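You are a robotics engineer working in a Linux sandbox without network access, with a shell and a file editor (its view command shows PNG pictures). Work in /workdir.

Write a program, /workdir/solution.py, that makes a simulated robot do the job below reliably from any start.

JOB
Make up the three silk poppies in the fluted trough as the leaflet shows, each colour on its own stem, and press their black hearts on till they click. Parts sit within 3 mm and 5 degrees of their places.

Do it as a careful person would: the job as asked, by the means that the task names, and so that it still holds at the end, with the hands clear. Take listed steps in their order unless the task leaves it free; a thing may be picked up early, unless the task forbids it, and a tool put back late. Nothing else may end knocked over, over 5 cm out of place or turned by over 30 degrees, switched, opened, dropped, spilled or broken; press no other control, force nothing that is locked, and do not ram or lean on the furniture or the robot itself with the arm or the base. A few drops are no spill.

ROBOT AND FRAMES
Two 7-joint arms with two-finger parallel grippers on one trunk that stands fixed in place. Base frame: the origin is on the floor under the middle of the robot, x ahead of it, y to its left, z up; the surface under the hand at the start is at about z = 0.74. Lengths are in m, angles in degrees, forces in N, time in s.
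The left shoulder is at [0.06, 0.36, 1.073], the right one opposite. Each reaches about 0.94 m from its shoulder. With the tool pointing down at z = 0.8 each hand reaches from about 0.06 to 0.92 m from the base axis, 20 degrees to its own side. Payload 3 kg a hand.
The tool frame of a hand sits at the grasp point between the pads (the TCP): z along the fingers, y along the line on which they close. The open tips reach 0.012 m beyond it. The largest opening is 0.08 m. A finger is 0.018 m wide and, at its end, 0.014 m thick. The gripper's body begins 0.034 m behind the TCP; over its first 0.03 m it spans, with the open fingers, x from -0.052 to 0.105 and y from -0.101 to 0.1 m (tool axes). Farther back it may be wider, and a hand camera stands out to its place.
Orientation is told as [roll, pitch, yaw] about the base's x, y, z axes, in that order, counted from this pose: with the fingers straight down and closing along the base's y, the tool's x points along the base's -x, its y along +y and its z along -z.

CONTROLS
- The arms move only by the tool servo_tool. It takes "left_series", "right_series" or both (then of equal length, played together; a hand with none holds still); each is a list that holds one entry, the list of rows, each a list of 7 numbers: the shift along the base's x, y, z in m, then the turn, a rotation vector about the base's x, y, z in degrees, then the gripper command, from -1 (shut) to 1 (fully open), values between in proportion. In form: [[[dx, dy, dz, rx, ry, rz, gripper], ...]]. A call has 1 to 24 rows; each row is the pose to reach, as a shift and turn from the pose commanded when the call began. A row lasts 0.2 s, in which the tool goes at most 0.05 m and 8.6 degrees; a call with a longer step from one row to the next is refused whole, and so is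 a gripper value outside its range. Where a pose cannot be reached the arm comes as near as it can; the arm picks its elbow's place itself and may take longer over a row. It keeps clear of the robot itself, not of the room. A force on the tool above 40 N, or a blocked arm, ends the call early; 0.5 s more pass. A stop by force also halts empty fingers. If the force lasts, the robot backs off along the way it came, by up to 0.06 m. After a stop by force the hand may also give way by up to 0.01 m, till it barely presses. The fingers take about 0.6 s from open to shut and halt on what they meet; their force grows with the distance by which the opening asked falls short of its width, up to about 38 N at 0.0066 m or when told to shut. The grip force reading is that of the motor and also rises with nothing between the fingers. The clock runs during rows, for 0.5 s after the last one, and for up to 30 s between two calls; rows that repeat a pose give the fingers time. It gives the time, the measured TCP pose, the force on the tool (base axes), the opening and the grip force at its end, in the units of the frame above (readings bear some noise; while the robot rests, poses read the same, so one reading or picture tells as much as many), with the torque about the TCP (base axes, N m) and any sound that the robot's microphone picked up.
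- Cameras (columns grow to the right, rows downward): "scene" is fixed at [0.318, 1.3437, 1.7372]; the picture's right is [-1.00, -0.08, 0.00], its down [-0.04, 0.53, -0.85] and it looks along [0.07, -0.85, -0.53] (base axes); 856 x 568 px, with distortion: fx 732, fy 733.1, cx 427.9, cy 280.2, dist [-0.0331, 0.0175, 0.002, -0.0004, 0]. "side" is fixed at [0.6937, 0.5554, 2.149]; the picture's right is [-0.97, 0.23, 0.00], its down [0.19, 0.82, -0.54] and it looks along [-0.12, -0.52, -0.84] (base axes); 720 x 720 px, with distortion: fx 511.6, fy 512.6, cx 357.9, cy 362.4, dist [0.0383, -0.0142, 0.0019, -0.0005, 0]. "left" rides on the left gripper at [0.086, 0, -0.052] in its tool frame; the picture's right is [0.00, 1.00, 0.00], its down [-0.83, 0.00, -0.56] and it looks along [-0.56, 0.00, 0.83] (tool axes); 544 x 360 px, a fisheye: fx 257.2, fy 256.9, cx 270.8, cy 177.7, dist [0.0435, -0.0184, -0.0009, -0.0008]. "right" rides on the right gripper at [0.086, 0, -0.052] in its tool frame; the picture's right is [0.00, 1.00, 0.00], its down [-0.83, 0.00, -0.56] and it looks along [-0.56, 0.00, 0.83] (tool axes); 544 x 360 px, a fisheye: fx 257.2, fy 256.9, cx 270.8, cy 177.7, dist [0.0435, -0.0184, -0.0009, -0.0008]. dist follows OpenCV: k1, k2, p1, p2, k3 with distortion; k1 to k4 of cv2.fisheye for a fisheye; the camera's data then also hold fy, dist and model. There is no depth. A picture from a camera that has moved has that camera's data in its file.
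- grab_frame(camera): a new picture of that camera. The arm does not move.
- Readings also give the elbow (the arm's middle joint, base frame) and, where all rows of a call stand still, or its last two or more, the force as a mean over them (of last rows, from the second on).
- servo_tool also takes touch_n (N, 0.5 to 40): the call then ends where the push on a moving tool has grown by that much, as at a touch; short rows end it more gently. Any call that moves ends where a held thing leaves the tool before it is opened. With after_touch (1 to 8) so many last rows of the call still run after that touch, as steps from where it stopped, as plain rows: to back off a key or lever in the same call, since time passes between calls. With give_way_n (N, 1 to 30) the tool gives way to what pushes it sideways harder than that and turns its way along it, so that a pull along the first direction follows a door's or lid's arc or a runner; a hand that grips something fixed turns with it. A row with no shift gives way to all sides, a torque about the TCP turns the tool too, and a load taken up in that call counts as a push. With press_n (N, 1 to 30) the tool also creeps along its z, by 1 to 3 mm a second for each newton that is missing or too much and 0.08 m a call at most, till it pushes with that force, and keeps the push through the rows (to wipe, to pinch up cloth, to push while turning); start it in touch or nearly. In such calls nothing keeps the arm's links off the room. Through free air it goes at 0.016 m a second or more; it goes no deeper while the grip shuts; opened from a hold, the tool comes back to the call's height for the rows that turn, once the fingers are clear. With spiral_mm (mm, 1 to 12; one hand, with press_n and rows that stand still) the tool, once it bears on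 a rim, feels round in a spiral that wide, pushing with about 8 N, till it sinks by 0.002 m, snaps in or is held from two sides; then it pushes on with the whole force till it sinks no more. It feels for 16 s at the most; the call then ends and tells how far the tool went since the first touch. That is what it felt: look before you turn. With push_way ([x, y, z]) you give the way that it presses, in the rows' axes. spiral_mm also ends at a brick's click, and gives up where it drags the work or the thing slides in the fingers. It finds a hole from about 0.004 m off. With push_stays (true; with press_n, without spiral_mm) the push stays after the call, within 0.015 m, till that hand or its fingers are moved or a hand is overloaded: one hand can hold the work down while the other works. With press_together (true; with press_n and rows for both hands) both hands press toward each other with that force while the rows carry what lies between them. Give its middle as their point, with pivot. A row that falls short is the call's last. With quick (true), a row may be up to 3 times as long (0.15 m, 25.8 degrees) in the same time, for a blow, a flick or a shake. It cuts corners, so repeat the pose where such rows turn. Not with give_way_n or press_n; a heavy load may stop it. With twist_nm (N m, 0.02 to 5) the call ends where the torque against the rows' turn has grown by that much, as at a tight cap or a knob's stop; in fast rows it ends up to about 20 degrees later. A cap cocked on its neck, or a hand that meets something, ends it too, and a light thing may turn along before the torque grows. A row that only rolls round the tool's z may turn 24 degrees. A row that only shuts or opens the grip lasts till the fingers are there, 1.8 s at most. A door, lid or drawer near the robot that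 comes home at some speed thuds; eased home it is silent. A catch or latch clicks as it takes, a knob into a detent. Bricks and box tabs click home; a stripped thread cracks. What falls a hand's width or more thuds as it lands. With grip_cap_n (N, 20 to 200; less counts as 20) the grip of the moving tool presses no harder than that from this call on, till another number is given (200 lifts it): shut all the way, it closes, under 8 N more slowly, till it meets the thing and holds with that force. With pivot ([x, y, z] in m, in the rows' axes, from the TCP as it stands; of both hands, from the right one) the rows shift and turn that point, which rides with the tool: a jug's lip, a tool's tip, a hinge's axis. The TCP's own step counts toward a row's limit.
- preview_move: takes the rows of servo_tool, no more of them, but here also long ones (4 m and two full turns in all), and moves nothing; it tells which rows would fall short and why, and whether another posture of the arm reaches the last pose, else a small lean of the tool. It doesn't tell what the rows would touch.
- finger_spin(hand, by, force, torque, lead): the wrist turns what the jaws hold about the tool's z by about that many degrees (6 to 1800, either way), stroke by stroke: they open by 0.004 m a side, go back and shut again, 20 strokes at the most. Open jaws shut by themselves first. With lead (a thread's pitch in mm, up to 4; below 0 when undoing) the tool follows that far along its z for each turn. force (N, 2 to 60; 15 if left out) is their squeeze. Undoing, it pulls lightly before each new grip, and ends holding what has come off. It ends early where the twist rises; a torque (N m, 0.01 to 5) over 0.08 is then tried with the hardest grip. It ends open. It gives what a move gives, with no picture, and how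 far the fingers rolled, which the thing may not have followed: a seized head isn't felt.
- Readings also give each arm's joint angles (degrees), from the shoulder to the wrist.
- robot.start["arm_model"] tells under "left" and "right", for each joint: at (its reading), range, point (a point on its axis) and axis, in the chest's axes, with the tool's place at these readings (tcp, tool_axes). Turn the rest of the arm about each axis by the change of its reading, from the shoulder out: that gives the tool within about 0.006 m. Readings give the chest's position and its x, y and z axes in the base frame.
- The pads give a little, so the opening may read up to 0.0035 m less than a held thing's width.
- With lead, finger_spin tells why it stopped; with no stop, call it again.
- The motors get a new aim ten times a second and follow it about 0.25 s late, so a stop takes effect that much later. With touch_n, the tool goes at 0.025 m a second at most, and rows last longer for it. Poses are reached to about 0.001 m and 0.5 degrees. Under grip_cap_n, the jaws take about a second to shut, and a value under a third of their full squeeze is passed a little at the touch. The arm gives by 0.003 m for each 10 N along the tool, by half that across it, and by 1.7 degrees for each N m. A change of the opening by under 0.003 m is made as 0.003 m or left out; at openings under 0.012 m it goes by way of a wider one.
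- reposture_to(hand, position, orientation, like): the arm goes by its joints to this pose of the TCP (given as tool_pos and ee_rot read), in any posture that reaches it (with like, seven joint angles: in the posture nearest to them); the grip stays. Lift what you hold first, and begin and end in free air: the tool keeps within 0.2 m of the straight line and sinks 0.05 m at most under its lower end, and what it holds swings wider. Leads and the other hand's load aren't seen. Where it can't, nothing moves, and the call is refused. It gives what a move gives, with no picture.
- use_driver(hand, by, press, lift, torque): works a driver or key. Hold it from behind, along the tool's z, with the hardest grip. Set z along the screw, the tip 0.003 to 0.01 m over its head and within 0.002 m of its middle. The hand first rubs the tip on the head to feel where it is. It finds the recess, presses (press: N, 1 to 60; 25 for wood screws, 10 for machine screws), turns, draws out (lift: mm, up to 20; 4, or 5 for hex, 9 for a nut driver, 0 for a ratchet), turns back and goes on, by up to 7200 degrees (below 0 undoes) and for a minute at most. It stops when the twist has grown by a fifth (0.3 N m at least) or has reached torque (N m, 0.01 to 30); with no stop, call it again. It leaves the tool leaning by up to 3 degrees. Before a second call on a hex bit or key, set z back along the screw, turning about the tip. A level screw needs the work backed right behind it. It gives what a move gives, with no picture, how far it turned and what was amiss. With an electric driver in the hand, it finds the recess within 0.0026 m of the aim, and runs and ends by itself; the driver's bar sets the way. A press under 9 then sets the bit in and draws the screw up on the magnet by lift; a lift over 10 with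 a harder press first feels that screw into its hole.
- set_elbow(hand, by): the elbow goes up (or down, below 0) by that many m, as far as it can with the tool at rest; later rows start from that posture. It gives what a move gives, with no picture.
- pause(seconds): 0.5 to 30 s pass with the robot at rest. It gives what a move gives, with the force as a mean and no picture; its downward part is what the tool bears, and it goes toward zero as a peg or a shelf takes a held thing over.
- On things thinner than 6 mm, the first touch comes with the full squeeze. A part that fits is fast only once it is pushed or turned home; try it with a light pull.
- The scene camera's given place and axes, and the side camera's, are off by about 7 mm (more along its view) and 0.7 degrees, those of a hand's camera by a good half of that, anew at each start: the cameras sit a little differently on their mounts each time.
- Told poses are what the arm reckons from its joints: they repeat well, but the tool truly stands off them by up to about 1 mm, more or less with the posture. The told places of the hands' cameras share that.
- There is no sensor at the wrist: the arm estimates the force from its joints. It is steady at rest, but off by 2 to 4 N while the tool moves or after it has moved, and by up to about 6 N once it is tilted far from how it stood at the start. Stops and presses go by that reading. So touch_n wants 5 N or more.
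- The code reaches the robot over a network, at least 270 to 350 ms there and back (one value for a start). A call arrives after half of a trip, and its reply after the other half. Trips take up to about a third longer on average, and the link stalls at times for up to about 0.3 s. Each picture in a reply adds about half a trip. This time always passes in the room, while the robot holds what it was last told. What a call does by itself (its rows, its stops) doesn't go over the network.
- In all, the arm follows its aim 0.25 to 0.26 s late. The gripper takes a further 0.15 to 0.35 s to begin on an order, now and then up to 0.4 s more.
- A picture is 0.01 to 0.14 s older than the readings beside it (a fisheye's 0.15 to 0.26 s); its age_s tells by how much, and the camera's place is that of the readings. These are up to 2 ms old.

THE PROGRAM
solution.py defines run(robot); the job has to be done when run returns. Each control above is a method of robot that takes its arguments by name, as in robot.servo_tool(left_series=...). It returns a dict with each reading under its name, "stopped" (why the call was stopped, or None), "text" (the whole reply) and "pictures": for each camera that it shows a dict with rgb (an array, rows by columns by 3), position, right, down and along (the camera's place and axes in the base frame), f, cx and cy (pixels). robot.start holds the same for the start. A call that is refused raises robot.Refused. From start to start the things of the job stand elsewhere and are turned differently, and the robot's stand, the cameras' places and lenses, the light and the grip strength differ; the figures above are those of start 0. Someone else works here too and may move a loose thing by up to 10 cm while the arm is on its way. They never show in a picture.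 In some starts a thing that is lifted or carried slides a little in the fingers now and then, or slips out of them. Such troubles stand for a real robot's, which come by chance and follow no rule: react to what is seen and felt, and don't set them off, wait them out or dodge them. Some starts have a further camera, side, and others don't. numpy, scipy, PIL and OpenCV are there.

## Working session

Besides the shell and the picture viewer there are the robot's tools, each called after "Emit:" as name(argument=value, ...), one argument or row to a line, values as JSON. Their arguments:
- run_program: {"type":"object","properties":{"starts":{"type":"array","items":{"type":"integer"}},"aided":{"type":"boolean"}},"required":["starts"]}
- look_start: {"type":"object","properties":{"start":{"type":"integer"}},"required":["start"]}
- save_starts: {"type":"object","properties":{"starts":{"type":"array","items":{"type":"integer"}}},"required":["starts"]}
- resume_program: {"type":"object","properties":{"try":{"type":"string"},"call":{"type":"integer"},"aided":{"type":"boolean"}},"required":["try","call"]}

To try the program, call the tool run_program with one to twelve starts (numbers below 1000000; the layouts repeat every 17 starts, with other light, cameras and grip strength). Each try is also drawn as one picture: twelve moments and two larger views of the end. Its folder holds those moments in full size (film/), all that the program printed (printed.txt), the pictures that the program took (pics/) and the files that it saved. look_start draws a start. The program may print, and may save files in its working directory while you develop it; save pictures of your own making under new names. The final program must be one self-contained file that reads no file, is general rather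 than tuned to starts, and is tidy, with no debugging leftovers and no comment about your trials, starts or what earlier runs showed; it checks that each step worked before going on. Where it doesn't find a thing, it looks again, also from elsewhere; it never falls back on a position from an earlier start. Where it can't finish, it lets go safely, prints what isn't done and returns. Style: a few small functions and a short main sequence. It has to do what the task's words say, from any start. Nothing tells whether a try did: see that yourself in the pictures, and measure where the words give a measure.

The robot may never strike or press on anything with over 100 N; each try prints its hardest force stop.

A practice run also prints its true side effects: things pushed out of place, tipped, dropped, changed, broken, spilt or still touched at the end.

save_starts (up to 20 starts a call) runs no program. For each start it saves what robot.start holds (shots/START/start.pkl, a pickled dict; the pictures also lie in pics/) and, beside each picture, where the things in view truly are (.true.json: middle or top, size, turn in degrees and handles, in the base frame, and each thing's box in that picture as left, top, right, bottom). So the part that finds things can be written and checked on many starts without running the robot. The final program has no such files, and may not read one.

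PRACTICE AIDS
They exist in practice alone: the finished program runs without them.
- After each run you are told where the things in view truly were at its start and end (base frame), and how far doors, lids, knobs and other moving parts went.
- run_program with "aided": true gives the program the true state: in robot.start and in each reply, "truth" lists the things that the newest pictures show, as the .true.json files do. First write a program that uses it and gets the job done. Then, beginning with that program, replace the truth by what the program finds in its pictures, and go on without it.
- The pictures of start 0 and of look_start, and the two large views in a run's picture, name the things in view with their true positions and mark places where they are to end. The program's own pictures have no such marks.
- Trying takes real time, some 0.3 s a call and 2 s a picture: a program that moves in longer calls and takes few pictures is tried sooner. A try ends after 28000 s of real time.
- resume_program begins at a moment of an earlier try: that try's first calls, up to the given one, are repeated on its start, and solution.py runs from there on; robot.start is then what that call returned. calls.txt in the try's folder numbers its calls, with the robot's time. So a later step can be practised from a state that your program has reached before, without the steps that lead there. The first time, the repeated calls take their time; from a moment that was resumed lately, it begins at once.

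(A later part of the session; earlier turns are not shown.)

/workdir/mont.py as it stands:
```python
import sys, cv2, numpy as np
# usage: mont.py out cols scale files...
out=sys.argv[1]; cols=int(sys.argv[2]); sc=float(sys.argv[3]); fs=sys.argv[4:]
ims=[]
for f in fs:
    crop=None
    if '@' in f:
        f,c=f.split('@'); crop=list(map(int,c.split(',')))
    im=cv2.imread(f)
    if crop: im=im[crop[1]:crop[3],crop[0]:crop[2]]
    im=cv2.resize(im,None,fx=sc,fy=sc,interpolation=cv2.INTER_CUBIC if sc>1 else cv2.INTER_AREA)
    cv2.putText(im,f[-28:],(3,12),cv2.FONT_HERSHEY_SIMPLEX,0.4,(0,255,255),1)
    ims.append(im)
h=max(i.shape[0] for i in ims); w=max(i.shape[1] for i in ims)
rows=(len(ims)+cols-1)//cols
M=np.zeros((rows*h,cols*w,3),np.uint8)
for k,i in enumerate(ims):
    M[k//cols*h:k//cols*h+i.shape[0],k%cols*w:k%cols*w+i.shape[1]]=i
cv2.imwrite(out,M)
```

View /workdir/v/a.png

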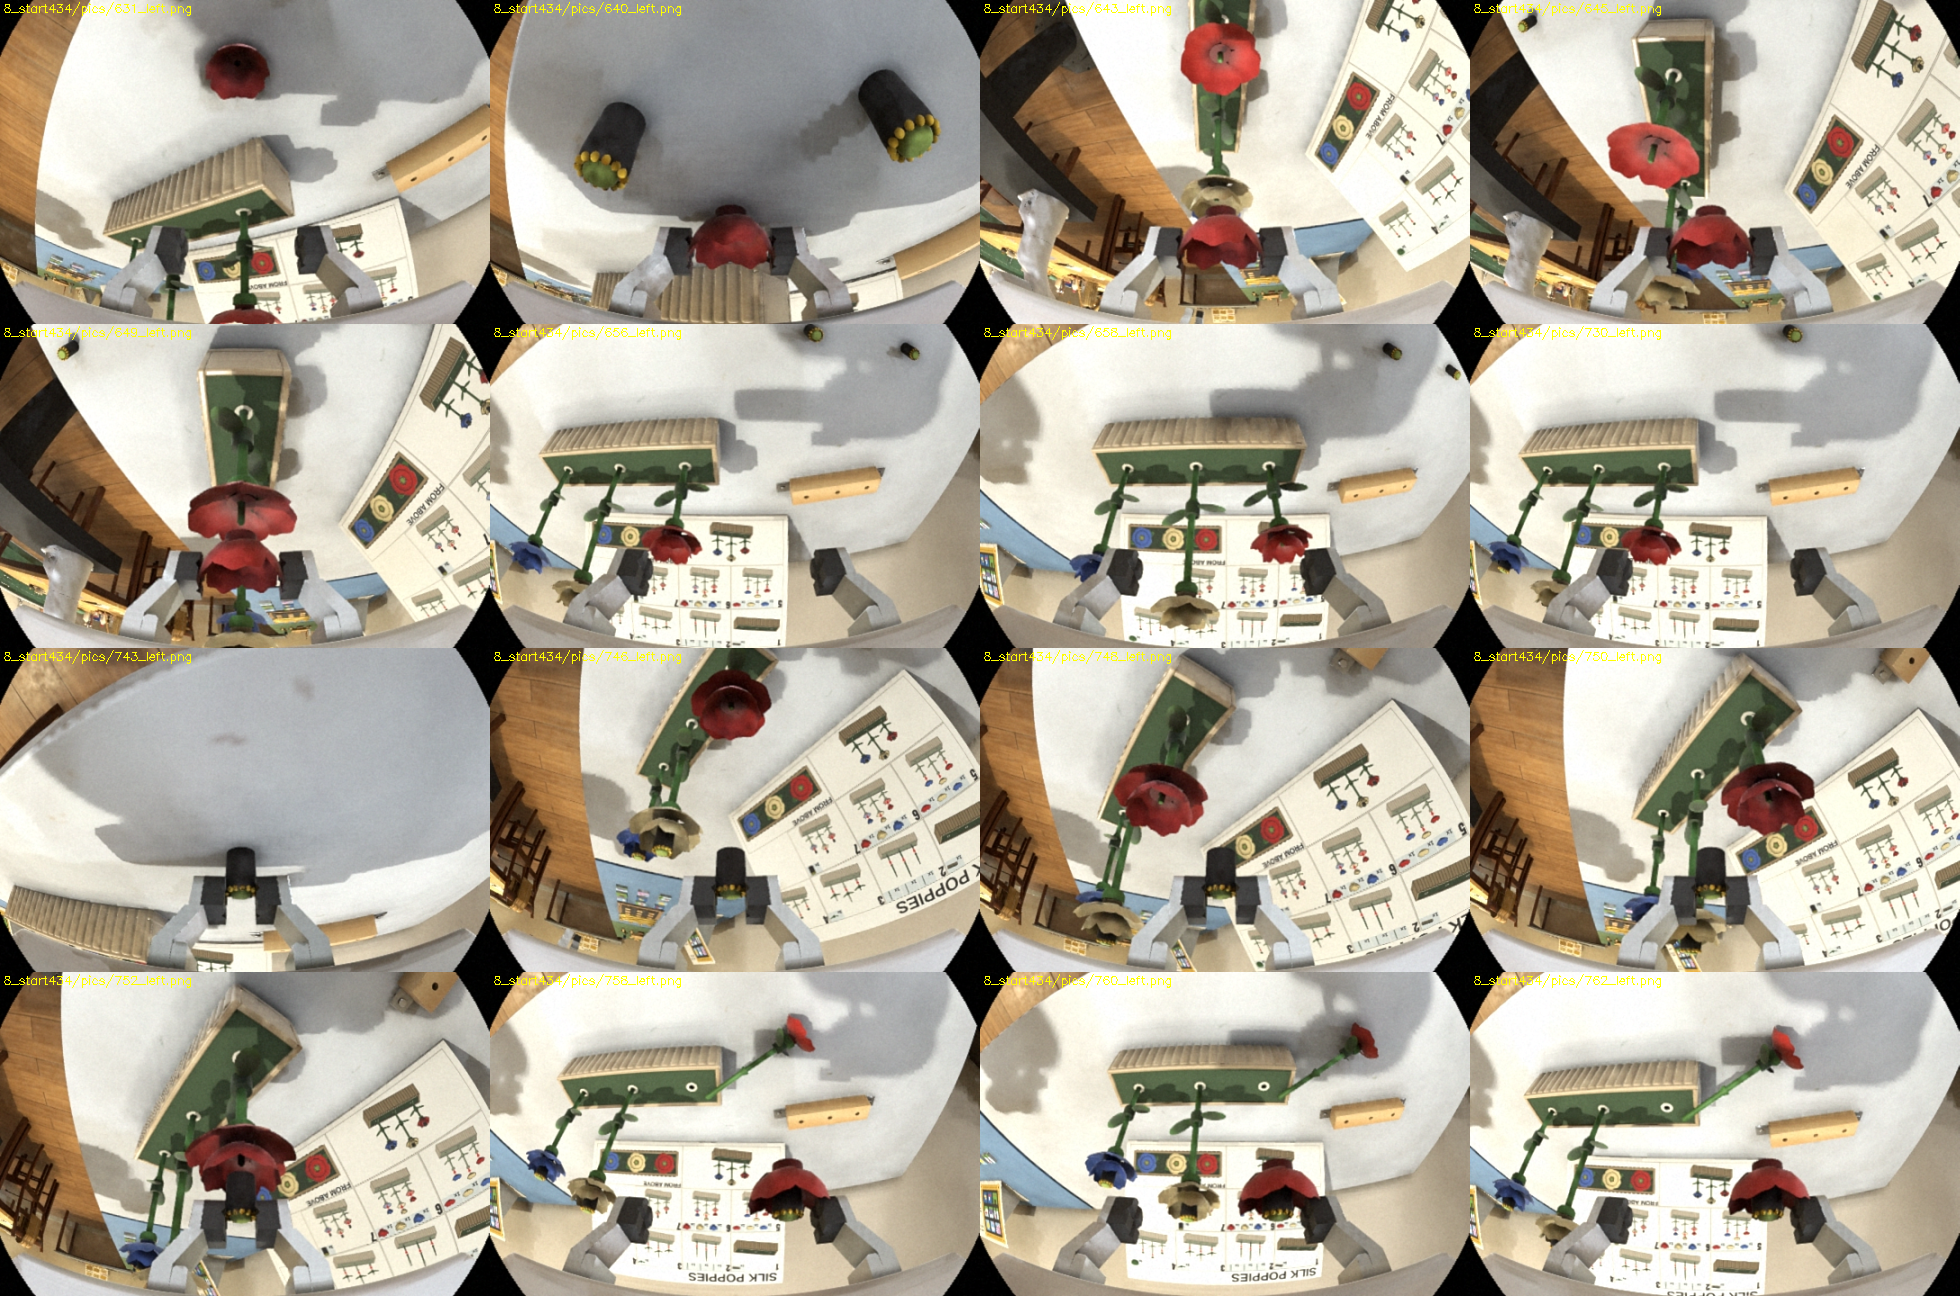

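```bash
cd /workdir && R=runs/058_start434/pics; python3 mont.py v/a.png 3 3 $R/743_left.png@170,170,370,330 $R/750_left.png@170,170,370,330 $R/752_left.png@170,150,370,310 $R/758_left.png@260,180,460,340 $R/760_left.png@260,180,460,340 $R/770_left.png@260,180,460,340 $R/711_left.png@170,170,370,330 $R/720_left.png@170,150,370,310 $R/686_left.png@170,150,370,310; grep -n grab runs/058_start434/calls.txt | wc -l; ls $R | grep -c png;  sed -n 715,762p runs/058_start434/calls.txt | paste - - - -
```

```text
427
431
715 1317.9 s servo_tool	716 1318.2 s grab_frame	717 1321.5 s servo_tool	718 1321.8 s grab_frame
719 1324.6 s servo_tool	720 1324.9 s grab_frame	721 1328.9 s servo_tool	722 1332.9 s servo_tool
723 1333.2 s grab_frame	724 1336.0 s servo_tool	725 1336.3 s grab_frame	726 1338.3 s servo_tool
727 1338.6 s grab_frame	728 1342.6 s servo_tool	729 1342.9 s grab_frame	730 1345.1 s servo_tool
731 1345.4 s grab_frame	732 1357.4 s servo_tool	733 1361.0 s servo_tool	734 1361.3 s grab_frame
735 1363.5 s set_elbow	736 1365.1 s servo_tool	737 1365.4 s grab_frame	738 1367.1 s servo_tool
739 1367.5 s grab_frame	740 1370.2 s servo_tool	741 1372.8 s servo_tool	742 1373.1 s grab_frame
743 1375.2 s servo_tool	744 1375.5 s grab_frame	745 1377.5 s servo_tool	746 1377.9 s grab_frame
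747 1381.1 s servo_tool	748 1381.4 s grab_frame	749 1384.2 s servo_tool	750 1384.5 s grab_frame
751 1387.7 s servo_tool	752 1391.1 s servo_tool	753 1391.4 s grab_frame	754 1394.2 s servo_tool
755 1394.5 s grab_frame	756 1396.5 s servo_tool	757 1396.8 s grab_frame	758 1400.8 s servo_tool
759 1401.1 s grab_frame	760 1403.3 s servo_tool	761 1403.6 s grab_frame	762 1413.8 s servo_tool
```

View /workdir/v/a.png

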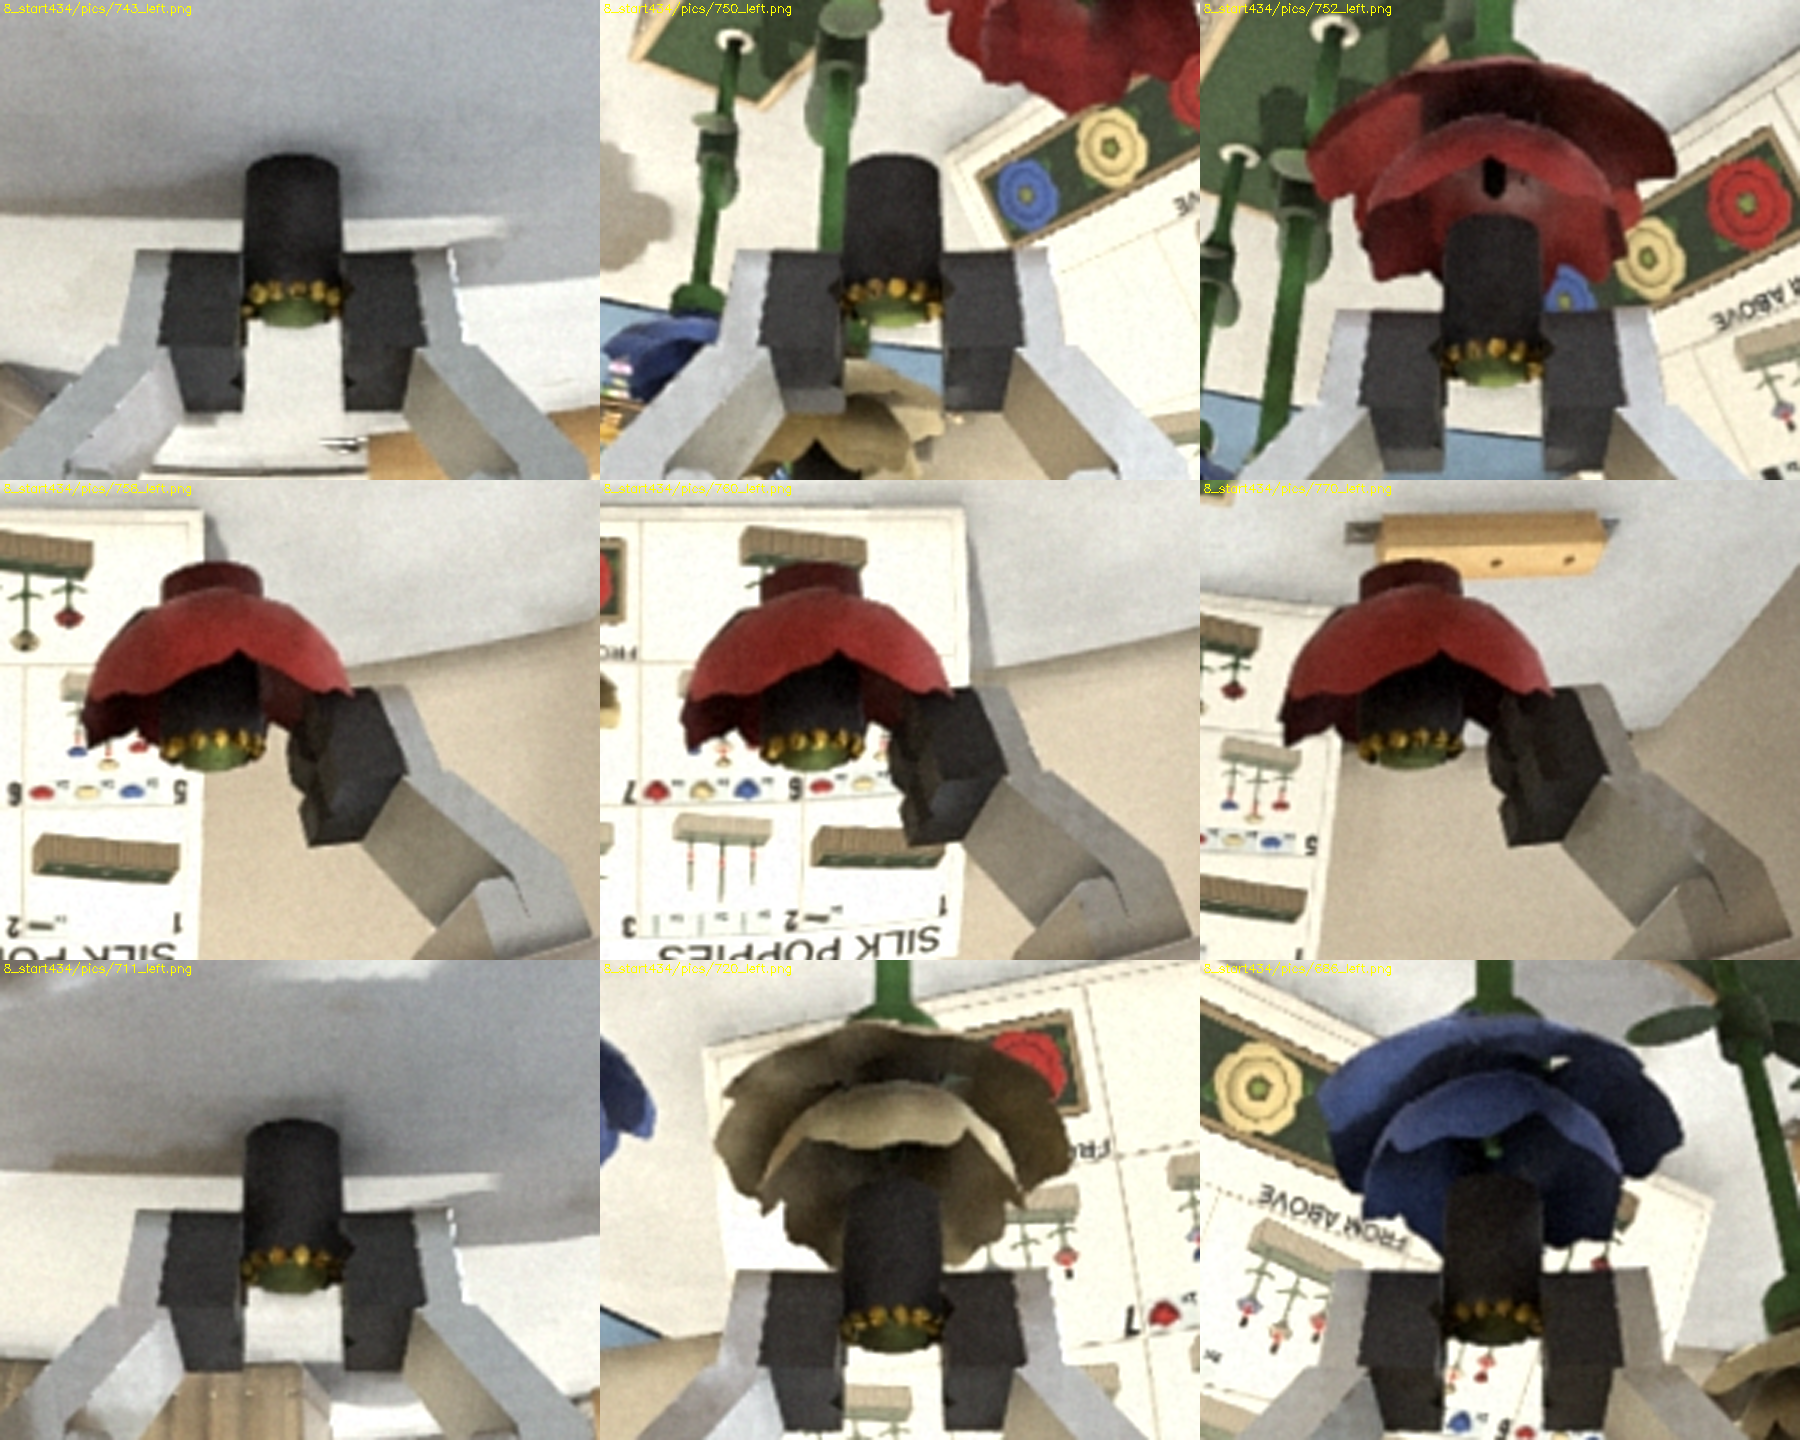

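```bash
cd /workdir && cat dev.py | head -120
```

```text
# ======== DEV TAIL (not in the final file)
import pickle, time, traceback, builtins
_LOG = open('log.txt', 'w'); _FITS = []; _TRUTH = {}; _STATES = {}; _S = dict(call=0, robot=None, t=0, pecks=[], bench=None)
def log(*a):
    _LOG.write('[%d %.0fs] ' % (_S['call'], _S['t']) + ' '.join(str(x) for x in a) + '\n'); _LOG.flush()
def print(*a):
    log('PRINT', *a); builtins.print('[%d]' % _S['call'], *[str(x)[:150] for x in a])
def _r(x, k=1): return np.round(np.asarray(x, float), k).tolist()
def _p(pose): return '%s y%.1f l%.1f' % (_r(pose[:3, 3] * 1000), yaw_of(pose), np.degrees(np.arccos(np.clip(pose[2, 2], -1, 1))))
class _Robot:
    def __init__(s, r): s.r = r; s.start = r.start; s.Refused = r.Refused
    def __getattr__(s, name):
        def f(**k):
            if time.time() - _S['t0'] > 3900: raise RuntimeError('dev watchdog')
            _S['call'] += 1; rep = getattr(s.r, name)(**k); _S['t'] = rep.get('time', _S['t'])
            for p in rep.get('pictures', {}).values(): p['call'] = _S['call']
            if name == 'grab_frame' and rep.get('truth'): _TRUTH[_S['call']] = rep['truth']
            heard = [l for l in rep['text'].split('\n') if 'heard' in l]
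            if rep.get('stopped') or heard: log('   !', rep.get('stopped'), heard, rep.get('left_ft_force'), rep.get('right_ft_force'))
            if name == 'set_elbow': log('   elbow', k['hand'])
            return rep
        return f
_fit = fit
def _att(t):
    al = [SHAPES[t.kind], *FALLEN.get(t.kind, []), *(f.righted for f in FALLEN.get(t.kind, []))]
    return al.index(t.shape)
def fit(views, thing, pose, spread, *a):
    out, share = _fit(views, thing, pose, spread, *a)
    caller = traceback.extract_stack(limit=5); names = [c.name for c in caller]
    if 'sightings' not in names:
        vs = []
        for v in views:
            d = {k: x for k, x in v.__dict__.items() if k not in ('rgb', 'tints', 'clear', 'picture')}
            d['picture'] = {k: x for k, x in v.picture.items() if k != 'rgb'}; d['clear'] = cv2.imencode('.png', v.clear)[1]; vs.append(d)
        _FITS.append(dict(call=_S['call'], who=[n for n in names[:-1] if n[0] != '<' and n != 'best_fit'][-1], views=vs, kind=thing.kind, att=_att(thing), colour=thing.colour, pose=pose, spread=spread, out=out, share=share, args=a))
    return out, share
def _wrap(name, before=None, after=None):
    f = globals()[name]
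    def g(*a, **k):
        st = before(*a, **k) if before else None
        out = f(*a, **k)
        if after: after(st, out, *a, **k)
        return out
    g.__name__ = name; globals()[name] = g
def _hands(b): return ' '.join('%s h%.0f t%.0f' % (a.side, heading_of(a.pose), tilt_of(a.pose)) for a in b.arms if a.pose[0, 3] > 0.6)
def _lev(arm): return tool_frame((0, 0, 0), 0, tilt_of(arm.pose)) @ arm.grip
def _lp(P): return '%s rot%s' % (_r(P[:3, 3] * 1000), _r(Rotation.from_matrix(P[:3, :3]).as_euler('zyx', degrees=True)[::-1]))
def _state(b):
    th = lambda t: (t.kind, t.colour, None if t.pose is None else t.pose.copy(), _att(t), t.upset)
    return dict(large=[th(t) for t in (b.trough, b.rack, b.leaflet)], loose=[th(t) for t in b.loose], flowers=[[th(t) for t in f.parts] for f in b.flowers],
                mirages=list(b.mirages), chest=_r(b.robot.start['chest position'], 4), arms=[(a.mount, a.white, a.held and b.loose.index(a.held)) for a in b.arms])
_wrap('survey', lambda b, *a: _STATES.update({_S['call']: _state(b)}), lambda st, out, b, *a: log('SURVEY trough', _p(b.trough.pose), '|', '; '.join('%s %s' % (t, None if t.pose is None else _p(t.pose) + (' A%d' % _att(t) if t.upset else '')) for t in b.loose)))
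_wrap('locate', lambda v, t, *a, **k: t.pose.copy(), lambda st, out, v, t, *a, **k: log('  locate', t, len(v), _p(out), 'd', _r((out - st)[:3, 3] * 1000), 'share %.2f' % max(f['share'] for f in _FITS[-5:] if f['kind'] == t.kind and f['call'] == _S['call'])))
_wrap('feel_grip', lambda arm, *a, **k: _lev(arm), lambda st, out, arm, v, *a, **k: log('  grip', arm.held, len(v), _lp(_lev(arm)), 'd', _r((_lev(arm) - st)[:3, 3] * 1000), 'share %.2f gap %.1f sag %.1f' % (out or 0, 1000 * arm.read('finger_gap'), 1000 * arm.sag)))
def _ch(name):
    def after(st, out, *a):
        if 'make_room' not in [c.name for c in traceback.extract_stack(limit=6)]:
            log(name, out[1].thing, out[2].side, _p(out[1].pose), 'h%.0f t%.0f room %.0f score %.1f' % (heading_of(out[3]), tilt_of(out[3]), out[1].room(out[2], out[3]), out[0]))
    return after
_wrap('choose_grip', None, _ch('PICK')); _wrap('choose_righting', None, _ch('RIGHT')); _wrap('choose_fetch', None, _ch('FETCH')); _wrap('choose_view', None, _ch('VIEW'))
_wrap('examine', None, lambda st, out, b, t: (log(' EXAMINE', t, _p(t.pose), [x.shape for x in attitudes(t)].index(t.shape)), _S['pecks'].append('E%d' % [x.shape for x in attitudes(t)].index(t.shape))))
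_wrap('slide', lambda b, sh: (log('SLIDE', _r(1000 * sh), (lambda r, a, t: (r, a and a.side, a and (heading_of(t), tilt_of(t))))(*choose_trough_grip(b, sh))), _S['pecks'].append('SLIDE')), None)
_wrap('choose_drop', None, lambda st, out, arm, *a: log(' DROP', _p(out[1]), 'h%.0f t%.0f room %.0f' % (heading_of(T := out[1] @ np.linalg.inv(arm.grip)), tilt_of(T), out[0].room(arm, T))))
def _pk(st, out, arm, tool, *a):
    n = _S.pop('lags', 0); d = tuple(_r(a[1][n - 1])) if out else None
    log('  PECK', arm.held, d); _S['pecks'].append(arm.held.kind[:2] + ('' if d == (0, 0) else 'X' if d is None else '(%g,%g)' % d))
_wrap('peck', lambda *a: _S.pop('lags', 0), _pk)
_lag = Arm.lag
def _l(s): x = _lag(s); _S['lags'] = _S.get('lags', 0) + 1; log('   lag %.1f F' % (x * 1000), s.read('ft_force').tolist()); return x
Arm.lag = _l
_sv = seat_views
def seat_views(b, f, part, kind):
    log('  SEAT?', part)
    for yaw in _sv(b, f, part, kind):
        log('  SEAT', part, 'dz %.1f' % (1000 * (_FITS[-1]['out'][2, 3] - f.seat(part.kind))), 'share %.2f' % max(x['share'] for x in _FITS[-5:] if x['call'] == _S['call']), 'yaw err %.1f' % wrap(yaw - b.leaflet_yaw(part), part.shape.spin or 1))
        yield yaw
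_wrap('turn_part', None, lambda st, out, b, site, angle: (log('  TWIST', site.thing, _r(angle), _hands(b)), _S['pecks'].append('T%d' % angle)))
_wrap('press_heart', None, lambda st, out, b, f, lean: (log('  PRESS', f.clicked, _r(1000 * lean), _hands(b)), _S['pecks'].append('CLICK' if f.clicked else 'NOCLICK')))
_wrap('find_lean', None, lambda st, out, b, f: (log('  LEAN', f, d := _r(1000 * out[:2])), _S['pecks'].append('L%.0f' % np.hypot(*d))))
_wrap('push_leaves', None, lambda st, out, b, f, turn, more: (log('  PUSH', f, _r(turn), _r(more)), _S['pecks'].append('P%d' % turn)))
_wrap('set_down', None, lambda st, out, *a: _S['pecks'].append('_'))
def _judge(r):
    r.grab_frame(camera='scene'); last = _TRUTH[max(_TRUTH)]; last = last['things'] if isinstance(last, dict) else last
    tr = [t for t in last if 'trough' in t['name']][0]; out = []
    for stem, colour, along in FLOWERS:
        hole = place(frame(tr['centre'], tr['yaw']), (along, 0, 0)); s = colour[0] + ':'
        for name, turn, spin in (('leaf', 25, 180), ('ring', 0, 72), ('cup', 36, 72)):
            on = [t for t in last if name in t['name'] and t['centre'][2] > 0.8 and np.hypot(*(t['centre'] - hole)[:2]) < 0.012]
            s += '%+d' % wrap(on[0]['yaw'] - tr['yaw'] - turn, spin) if on else '?'
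        out.append(s + (' d%.0f' % (1000 * np.hypot(*(on[0]['centre'] - hole)[:2])) if on else ''))
    builtins.print('JUDGE', *out)
_run = run
def run(robot):
    t0 = _S['t0'] = time.time()
    try:
        _run(r := _Robot(robot))
        if _TRUTH: _judge(r)
    except Exception: builtins.print(traceback.format_exc()[-1500:]); log(traceback.format_exc())
    finally:
        pickle.dump(_FITS, open('fits.pkl', 'wb')); pickle.dump((_TRUTH, _STATES), open('truth.pkl', 'wb')); builtins.print('calls', _S['call'], 'sim', _S['t'], 'real %.0f' % (time.time() - t0), ' '.join(_S['pecks']))
```

```bash
cd /workdir && ls runs/052_start400; grep -n "heart" runs/052_start400/log.txt | head -30
```

```text
calls.txt
film
film.png
fits.pkl
log.txt
pics
printed.txt
solution.py
truth.pkl
1:[14 21s] SURVEY trough [714.2, -33.8, 740.0] y-102.2 l0.0 | green medium stem [865.7, 250.7, 743.6] y0.0 l1.5; green long stem [862.4, 301.8, 744.3] y0.0 l1.9; green short stem [865.4, 198.5, 743.4] y0.0 l0.1; green leaves [792.3, 153.0, 739.9] y103.4 l0.0; green leaves [749.7, 253.2, 739.8] y131.5 l0.0; green leaves [672.7, 389.1, 740.1] y2.0 l0.0; green calyx [672.5, 212.9, 739.7] y-0.8 l0.0; green calyx [604.2, 40.3, 739.8] y0.2 l0.0; green calyx [745.5, 139.0, 739.7] y0.4 l0.0; blue ring [770.3, -218.9, 739.7] y57.2 l0.0; cream ring [851.7, -460.7, 739.9] y26.5 l0.0; red ring [783.8, -328.4, 739.6] y-2.9 l0.0; blue cup [588.3, -337.4, 739.9] y38.2 l0.0; cream cup [597.3, -207.6, 740.2] y27.0 l0.0; red cup [593.6, -417.7, 739.7] y49.5 l0.0; black heart [642.6, 329.7, 739.4] y-1.1 l0.0; black heart [620.4, 210.9, 739.7] y1.4 l0.0; black heart [575.1, 146.9, 739.7] y-0.7 l0.0
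222:[561 1031s] SURVEY trough [714.2, -33.8, 740.0] y-102.2 l0.0 | blue cup [589.5, -337.0, 740.0] y-32.5 l0.0; cream cup [597.3, -207.6, 740.2] y27.0 l0.0; red cup [593.6, -417.7, 739.7] y49.5 l0.0; black heart [642.6, 329.7, 739.4] y-1.1 l0.0; black heart [620.4, 210.9, 739.7] y1.4 l0.0; black heart [575.1, 146.9, 739.7] y-0.7 l0.0
306:[773 1385s] SURVEY trough [714.2, -33.8, 740.0] y-102.2 l0.0 | red cup [594.8, -416.6, 740.0] y-95.3 l0.0; black heart [642.6, 329.7, 739.4] y-1.1 l0.0; black heart [620.4, 210.9, 739.7] y1.4 l0.0; black heart [575.1, 146.9, 739.7] y-0.7 l0.0
333:[836 1514s] PICK black heart left [620.4, 210.9, 739.7] y1.4 l0.0 h-15 t15 room 24 score 30.1
334:[843 1544s]   locate black heart 3 [619.7, 211.4, 739.9] y1.4 l0.0 d [-0.6, 0.5, 0.2] share 0.86
335:[847 1549s]   grip black heart 1 [-0.2, -0.0, -27.8] rot[0.1, 0.0, 16.2] d [0.0, -0.1, -0.1] share 0.95 gap 13.3 sag -0.1
337:[854 1560s]   grip black heart 3 [-0.3, -0.0, -27.8] rot[0.1, 0.2, 16.2] d [0.0, -0.0, -0.0] share 0.96 gap 13.3 sag -0.3
338:[854 1560s]   locate deep green tip for heart 3 [696.1, -116.3, 923.4] y0.0 l0.0 d [0.4, 0.7, -0.6] share 0.69
339:[856 1563s]   grip black heart 4 [-0.1, -0.0, -27.8] rot[0.1, -0.3, 16.2] d [0.0, -0.0, -0.0] share 0.81 gap 13.3 sag -0.3
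340:[856 1563s]   locate deep green tip for heart 4 [695.8, -116.6, 924.0] y0.0 l0.0 d [0.1, 0.4, -0.0] share 0.62
342:[858 1567s]   PECK black heart (0.0, 0.0)
343:[860 1570s]   SEAT? black heart
344:[865 1580s]   SEAT black heart dz 4.4 share 0.75 yaw err 0.0
347:[869 1585s] PICK black heart left [575.1, 146.9, 739.7] y-0.7 l0.0 h-21 t15 room 24 score 30.0
349:[877 1613s]   locate black heart 3 [575.9, 147.6, 739.5] y-0.7 l0.0 d [0.8, 0.7, -0.1] share 0.89
350:[881 1619s]   grip black heart 1 [-0.3, -0.1, -27.3] rot[-0.1, 0.0, 20.3] d [0.0, -0.1, 0.2] share 0.96 gap 13.3 sag -0.3
352:[888 1630s]   grip black heart 3 [-0.3, -0.1, -27.3] rot[-0.2, 0.1, 20.3] d [0.0, 0.0, -0.0] share 0.95 gap 13.3 sag -0.2
353:[888 1630s]   locate deep green tip for heart 3 [714.1, -34.1, 953.5] y0.0 l0.0 d [0.4, -0.3, -0.5] share 0.61
354:[890 1633s]   grip black heart 4 [-0.3, -0.1, -27.3] rot[-0.3, 0.1, 20.3] d [0.0, -0.0, 0.0] share 0.84 gap 13.3 sag -0.2
355:[890 1633s]   locate deep green tip for heart 4 [714.1, -34.1, 953.5] y0.0 l0.0 d [0.4, -0.3, -0.5] share 0.43
357:[892 1636s]   PECK black heart (0.0, 0.0)
358:[894 1640s]   SEAT? black heart
359:[898 1645s]   SEAT black heart dz 4.9 share 0.88 yaw err 0.0
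362:[902 1651s] PICK black heart left [642.6, 329.7, 739.4] y-1.1 l0.0 h-1 t15 room 24 score 30.0
363:[908 1671s]   locate black heart 3 [642.4, 329.9, 739.7] y-1.1 l0.0 d [-0.2, 0.2, 0.3] share 0.87
364:[912 1676s]   grip black heart 1 [-0.2, -0.1, -27.4] rot[-0.3, -0.0, -0.1] d [0.0, -0.0, 0.0] share 0.93 gap 13.7 sag -0.2
366:[919 1688s]   grip black heart 3 [-0.2, -0.1, -27.4] rot[-0.4, 0.2, -0.1] d [0.0, 0.0, -0.0] share 0.87 gap 13.7 sag -0.3
367:[919 1688s]   locate not red tip for heart 3 [731.6, 49.4, 893.9] y0.0 l0.0 d [0.1, 0.2, -0.1] share 0.72
368:[921 1690s]   grip black heart 4 [-0.0, -0.1, -27.4] rot[-0.5, -0.3, -0.1] d [0.0, -0.0, -0.0] share 0.76 gap 13.7 sag -0.3
369:[921 1690s]   locate not red tip for heart 4 [731.5, 49.4, 893.9] y0.0 l0.0 d [-0.0, 0.2, -0.1] share 0.54
```

```bash
cd /workdir && for d in runs/052_* runs/047_*; do grep -B1 -A3 "PECK black heart" $d/log.txt | grep -E "lag|SEAT black" | sed -E 's/.*lag ([-0-9.]+) F \[[^,]*,[^,]*, ([-0-9.]+)\]/\1\/\2/; s/.*dz ([-0-9.]+).*/(\1)/' | tr '\n' ' '; echo; done
```

```text
-0.1/0.6 (4.4) 0.5/-2.0 (4.9) 0.3/0.1 (5.2) 
0.2/0.3 (2.6) 0.5/0.2 (4.9) 0.4/0.5 (5.2) 
-0.2/1.4 (2.4) 0.6/3.7 (5.2) 0.2/0.8 (4.0) 
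0.5/1.3 (3.4) 4.6/5.5 0.3/2.3 (5.2) 0.8/2.9 (5.4) 
2.1/6.6 (2.2) 0.5/-0.1 (4.6) -0.3/0.1 (4.0) 
0.5/3.1 (3.8) 0.3/1.0 (3.5) 0.4/1.3 (4.3) 
0.1/0.9 (4.3) 0.5/4.6 (4.8) 0.8/2.0 (5.1) 
0.5/3.6 (4.5) 0.7/3.3 (3.9) 0.1/3.0 (4.6) 
4.9/5.1 0.6/1.0 (4.6) -0.1/-1.6 (3.0) 0.2/-0.5 (4.6) 
0.5/2.8 (2.9) 1.4/1.8 (3.1) 1.3/2.2 (5.2) 
0.2/1.7 (2.5) 0.9/0.7 (4.5) 0.6/1.8 (5.3) 
0.5/2.0 (3.0) -0.3/0.8 (4.7) 0.9/3.6 (5.6) 
0.3/3.0 (4.2) -0.1/2.4 (4.7) 
0.4/0.5 (3.7) 6.7/7.0 1.7/0.4 (3.3) 1.7/3.1 (2.5) 
0.2/1.3 (3.5) 0.3/1.0 (3.4) 4.4/8.1 0.5/1.7 (3.8) 
1.8/4.2 (3.1) 0.3/0.9 (5.4) -0.0/-0.3 (5.4) 
0.4/1.2 (2.4) 0.6/2.2 (5.5) 1.0/3.3 (4.7) 


0.2/-0.3 (3.1) 0.2/0.8 (4.7) 0.4/1.8 (6.1) 
0.3/2.6 (2.8) -0.5/0.0 (3.5) 0.3/0.6 (4.9) 
0.4/-0.6 (2.9) 0.3/0.8 (4.9) 1.4/2.6 (5.7) 
0.0/-1.0 (3.0) 0.8/1.9 (4.1) 0.2/0.5 (4.4) 
2.1/4.1 (3.7) -0.1/0.9 (3.0) 0.9/4.2 (4.5) 
```

```bash
cd /workdir && sed -n 215,335p runs/052_start400/log.txt | grep -v "locate.* cup 3" | cut -c1-150 | grep -E "cup|lag" | head -70
```

```text
[540 1000s]    lag 3.9 F [1.1, -1.0, 6.5]
[543 1003s]    lag 4.0 F [1.3, -1.7, 6.8]
[546 1007s]    lag 3.8 F [-0.2, -1.6, 5.5]
[549 1011s]    lag 3.8 F [0.4, -1.2, 5.6]
[552 1015s]    lag 3.8 F [0.8, -1.7, 7.7]
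[553 1016s]   PECK blue cup None
[553 1016s] PRINT the cup of the blue poppy: the blue cup does not go in
[561 1031s] SURVEY trough [714.2, -33.8, 740.0] y-102.2 l0.0 | blue cup [589.5, -337.0, 740.0] y-32.5 l0.0; cream cup [597.3, -207.6, 740.2] y27.0 l0.
[564 1050s]   grip blue cup 1 [3.3, 0.0, -24.2] rot[-0.1, -0.0, -0.4] d [0.0, -0.0, 0.0] share 0.83 gap 35.7 sag -0.2
[567 1056s] PICK blue cup right [700.0, -300.0, 740.5] y56.0 l0.0 h20 t15 room 24 score 29.5
[577 1084s]   grip blue cup 1 [-0.6, -0.6, -23.9] rot[0.2, 0.0, 38.3] d [0.0, -0.7, 0.2] share 0.60 gap 35.7 sag -0.2
[584 1094s]   grip blue cup 3 [-0.5, -0.1, -24.0] rot[0.5, -0.0, 37.4] d [-0.0, 0.5, -0.1] share 0.59 gap 35.7 sag -0.3
[586 1097s]   grip blue cup 4 [-0.6, -0.0, -24.0] rot[0.6, 0.2, 37.3] d [-0.0, 0.1, 0.0] share 0.55 gap 35.7 sag -0.3
[586 1097s]   locate deep green tip for cup 4 [694.0, -116.6, 924.0] y0.0 l0.0 d [-1.7, 0.4, 0.0] share 0.86
[588 1101s]    lag 4.6 F [-0.2, -1.4, 10.6]
[591 1105s]    lag 4.8 F [0.8, -0.2, 9.7]
[594 1108s]    lag 0.1 F [-0.6, -1.7, 1.2]
[595 1110s]   PECK blue cup (1.2, 0.0)
[597 1113s]   SEAT? blue cup
[601 1118s]   SEAT blue cup dz -1.2 share 0.49 yaw err -1.0
[605 1123s] PICK cream cup right [597.3, -207.6, 740.2] y27.0 l0.0 h27 t15 room 24 score 29.6
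[615 1152s]   grip cream cup 1 [-0.5, 0.3, -23.9] rot[-0.1, -0.0, -64.8] d [0.0, 0.2, 0.1] share 0.47 gap 36.5 sag -0.3
[622 1163s]   grip cream cup 3 [-0.5, 0.2, -23.9] rot[-0.5, -0.1, -66.8] d [-0.0, -0.0, 0.1] share 0.66 gap 36.5 sag -0.3
[624 1166s]   grip cream cup 4 [-0.6, 0.2, -23.8] rot[-0.7, 0.3, -67.2] d [-0.0, -0.0, 0.1] share 0.62 gap 36.5 sag -0.3
[624 1166s]   locate deep green tip for cup 4 [711.6, -33.1, 953.6] y0.0 l0.0 d [-2.1, 0.7, -0.4] share 0.94
[626 1170s]    lag 0.1 F [0.2, -2.3, 3.4]
[627 1171s]   PECK cream cup (0.0, 0.0)
[629 1175s]   SEAT? cream cup
[633 1179s]   SEAT cream cup dz -2.2 share 0.53 yaw err 0.0
[637 1184s] PICK red cup right [593.6, -417.7, 739.7] y49.5 l0.0 h-14 t15 room 24 score 20.8
[647 1214s]   grip red cup 1 [-0.1, -0.3, -23.6] rot[0.1, 0.1, -79.2] d [-0.0, -0.3, -0.0] share 0.48 gap 36.9 sag -0.3
[654 1226s]   grip red cup 3 [3.1, -0.1, -24.4] rot[-0.2, -0.5, -80.5] d [3.2, 0.2, -0.8] share 0.74 gap 36.9 sag 0.0
[656 1229s]   grip red cup 4 [5.4, -0.2, -25.3] rot[-0.4, -0.8, -80.4] d [2.6, -0.1, -0.9] share 0.81 gap 36.9 sag 0.0
[656 1229s]   locate not red tip for cup 4 [729.3, 50.1, 893.7] y0.0 l0.0 d [-2.2, 0.8, -0.3] share 0.89
[658 1234s]    lag 2.9 F [0.5, -1.2, 8.5]
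[661 1237s]    lag 2.9 F [0.6, -1.2, 7.2]
[664 1241s]    lag 2.9 F [1.0, -1.0, 6.5]
[665 1242s]   PECK red cup None
[671 1248s]   grip red cup 3 [5.1, -0.2, -25.2] rot[-0.3, -0.1, -80.4] d [0.0, 0.1, 0.2] share 0.80 gap 36.9 sag 0.0
[673 1251s]   grip red cup 4 [5.1, -0.2, -25.2] rot[-0.3, -0.1, -80.4] d [0.0, 0.0, -0.0] share 0.77 gap 36.9 sag 0.0
[673 1251s]   locate not red tip for cup 4 [729.9, 49.3, 893.1] y0.0 l0.0 d [-1.7, 0.1, -0.9] share 0.86
[675 1255s]    lag 3.0 F [-0.1, -1.2, 7.5]
[678 1258s]    lag 3.1 F [1.6, -1.7, 6.8]
[681 1262s]    lag 2.9 F [0.7, -2.3, 6.4]
[684 1266s]    lag 3.0 F [0.7, -1.0, 6.4]
[687 1270s]    lag 3.0 F [0.1, -1.6, 6.7]
[690 1274s]    lag 3.0 F [1.5, -1.8, 6.8]
[693 1277s]    lag 3.0 F [1.6, -2.0, 6.9]
[696 1281s]    lag 3.2 F [1.6, -1.9, 7.2]
[699 1285s]    lag 3.0 F [0.3, -1.8, 7.0]
[700 1286s]   PECK red cup None
[706 1291s]   grip red cup 3 [5.0, -0.1, -25.1] rot[-0.2, 0.1, -80.2] d [0.0, 0.0, 0.1] share 0.80 gap 36.9 sag 0.0
[708 1294s]   grip red cup 4 [5.3, -0.1, -25.1] rot[-0.2, -0.5, -80.2] d [0.0, 0.0, -0.0] share 0.75 gap 36.9 sag 0.0
[708 1294s]   locate not red tip for cup 4 [728.7, 50.5, 893.8] y0.0 l0.0 d [-2.8, 1.3, -0.2] share 0.94
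[710 1298s]    lag 3.1 F [0.3, -0.4, 6.7]
[713 1302s]    lag 3.0 F [0.7, -1.8, 6.5]
[716 1306s]    lag 2.9 F [0.6, -1.4, 7.5]
[719 1310s]    lag 2.9 F [0.9, -1.5, 8.1]
[722 1314s]    lag 2.8 F [1.5, -1.3, 6.9]
[725 1318s]    lag 3.1 F [1.1, -0.7, 6.4]
[728 1321s]    lag 2.9 F [1.6, 0.0, 6.8]
[731 1325s]    lag 2.9 F [1.1, -1.3, 7.1]
[734 1329s]    lag 2.8 F [-0.4, -1.2, 7.4]
[737 1332s]    lag 2.8 F [0.5, -1.7, 6.8]
[740 1336s]    lag 2.7 F [-0.6, -1.5, 6.9]
[743 1340s]    lag 2.9 F [0.3, -0.9, 6.7]
[746 1344s]    lag 2.9 F [0.2, -1.0, 6.9]
[749 1348s]    lag 2.7 F [0.5, -1.4, 7.9]
[752 1352s]    lag 2.6 F [0.7, -1.9, 6.5]
[755 1355s]    lag 2.7 F [0.6, -1.6, 6.8]
```

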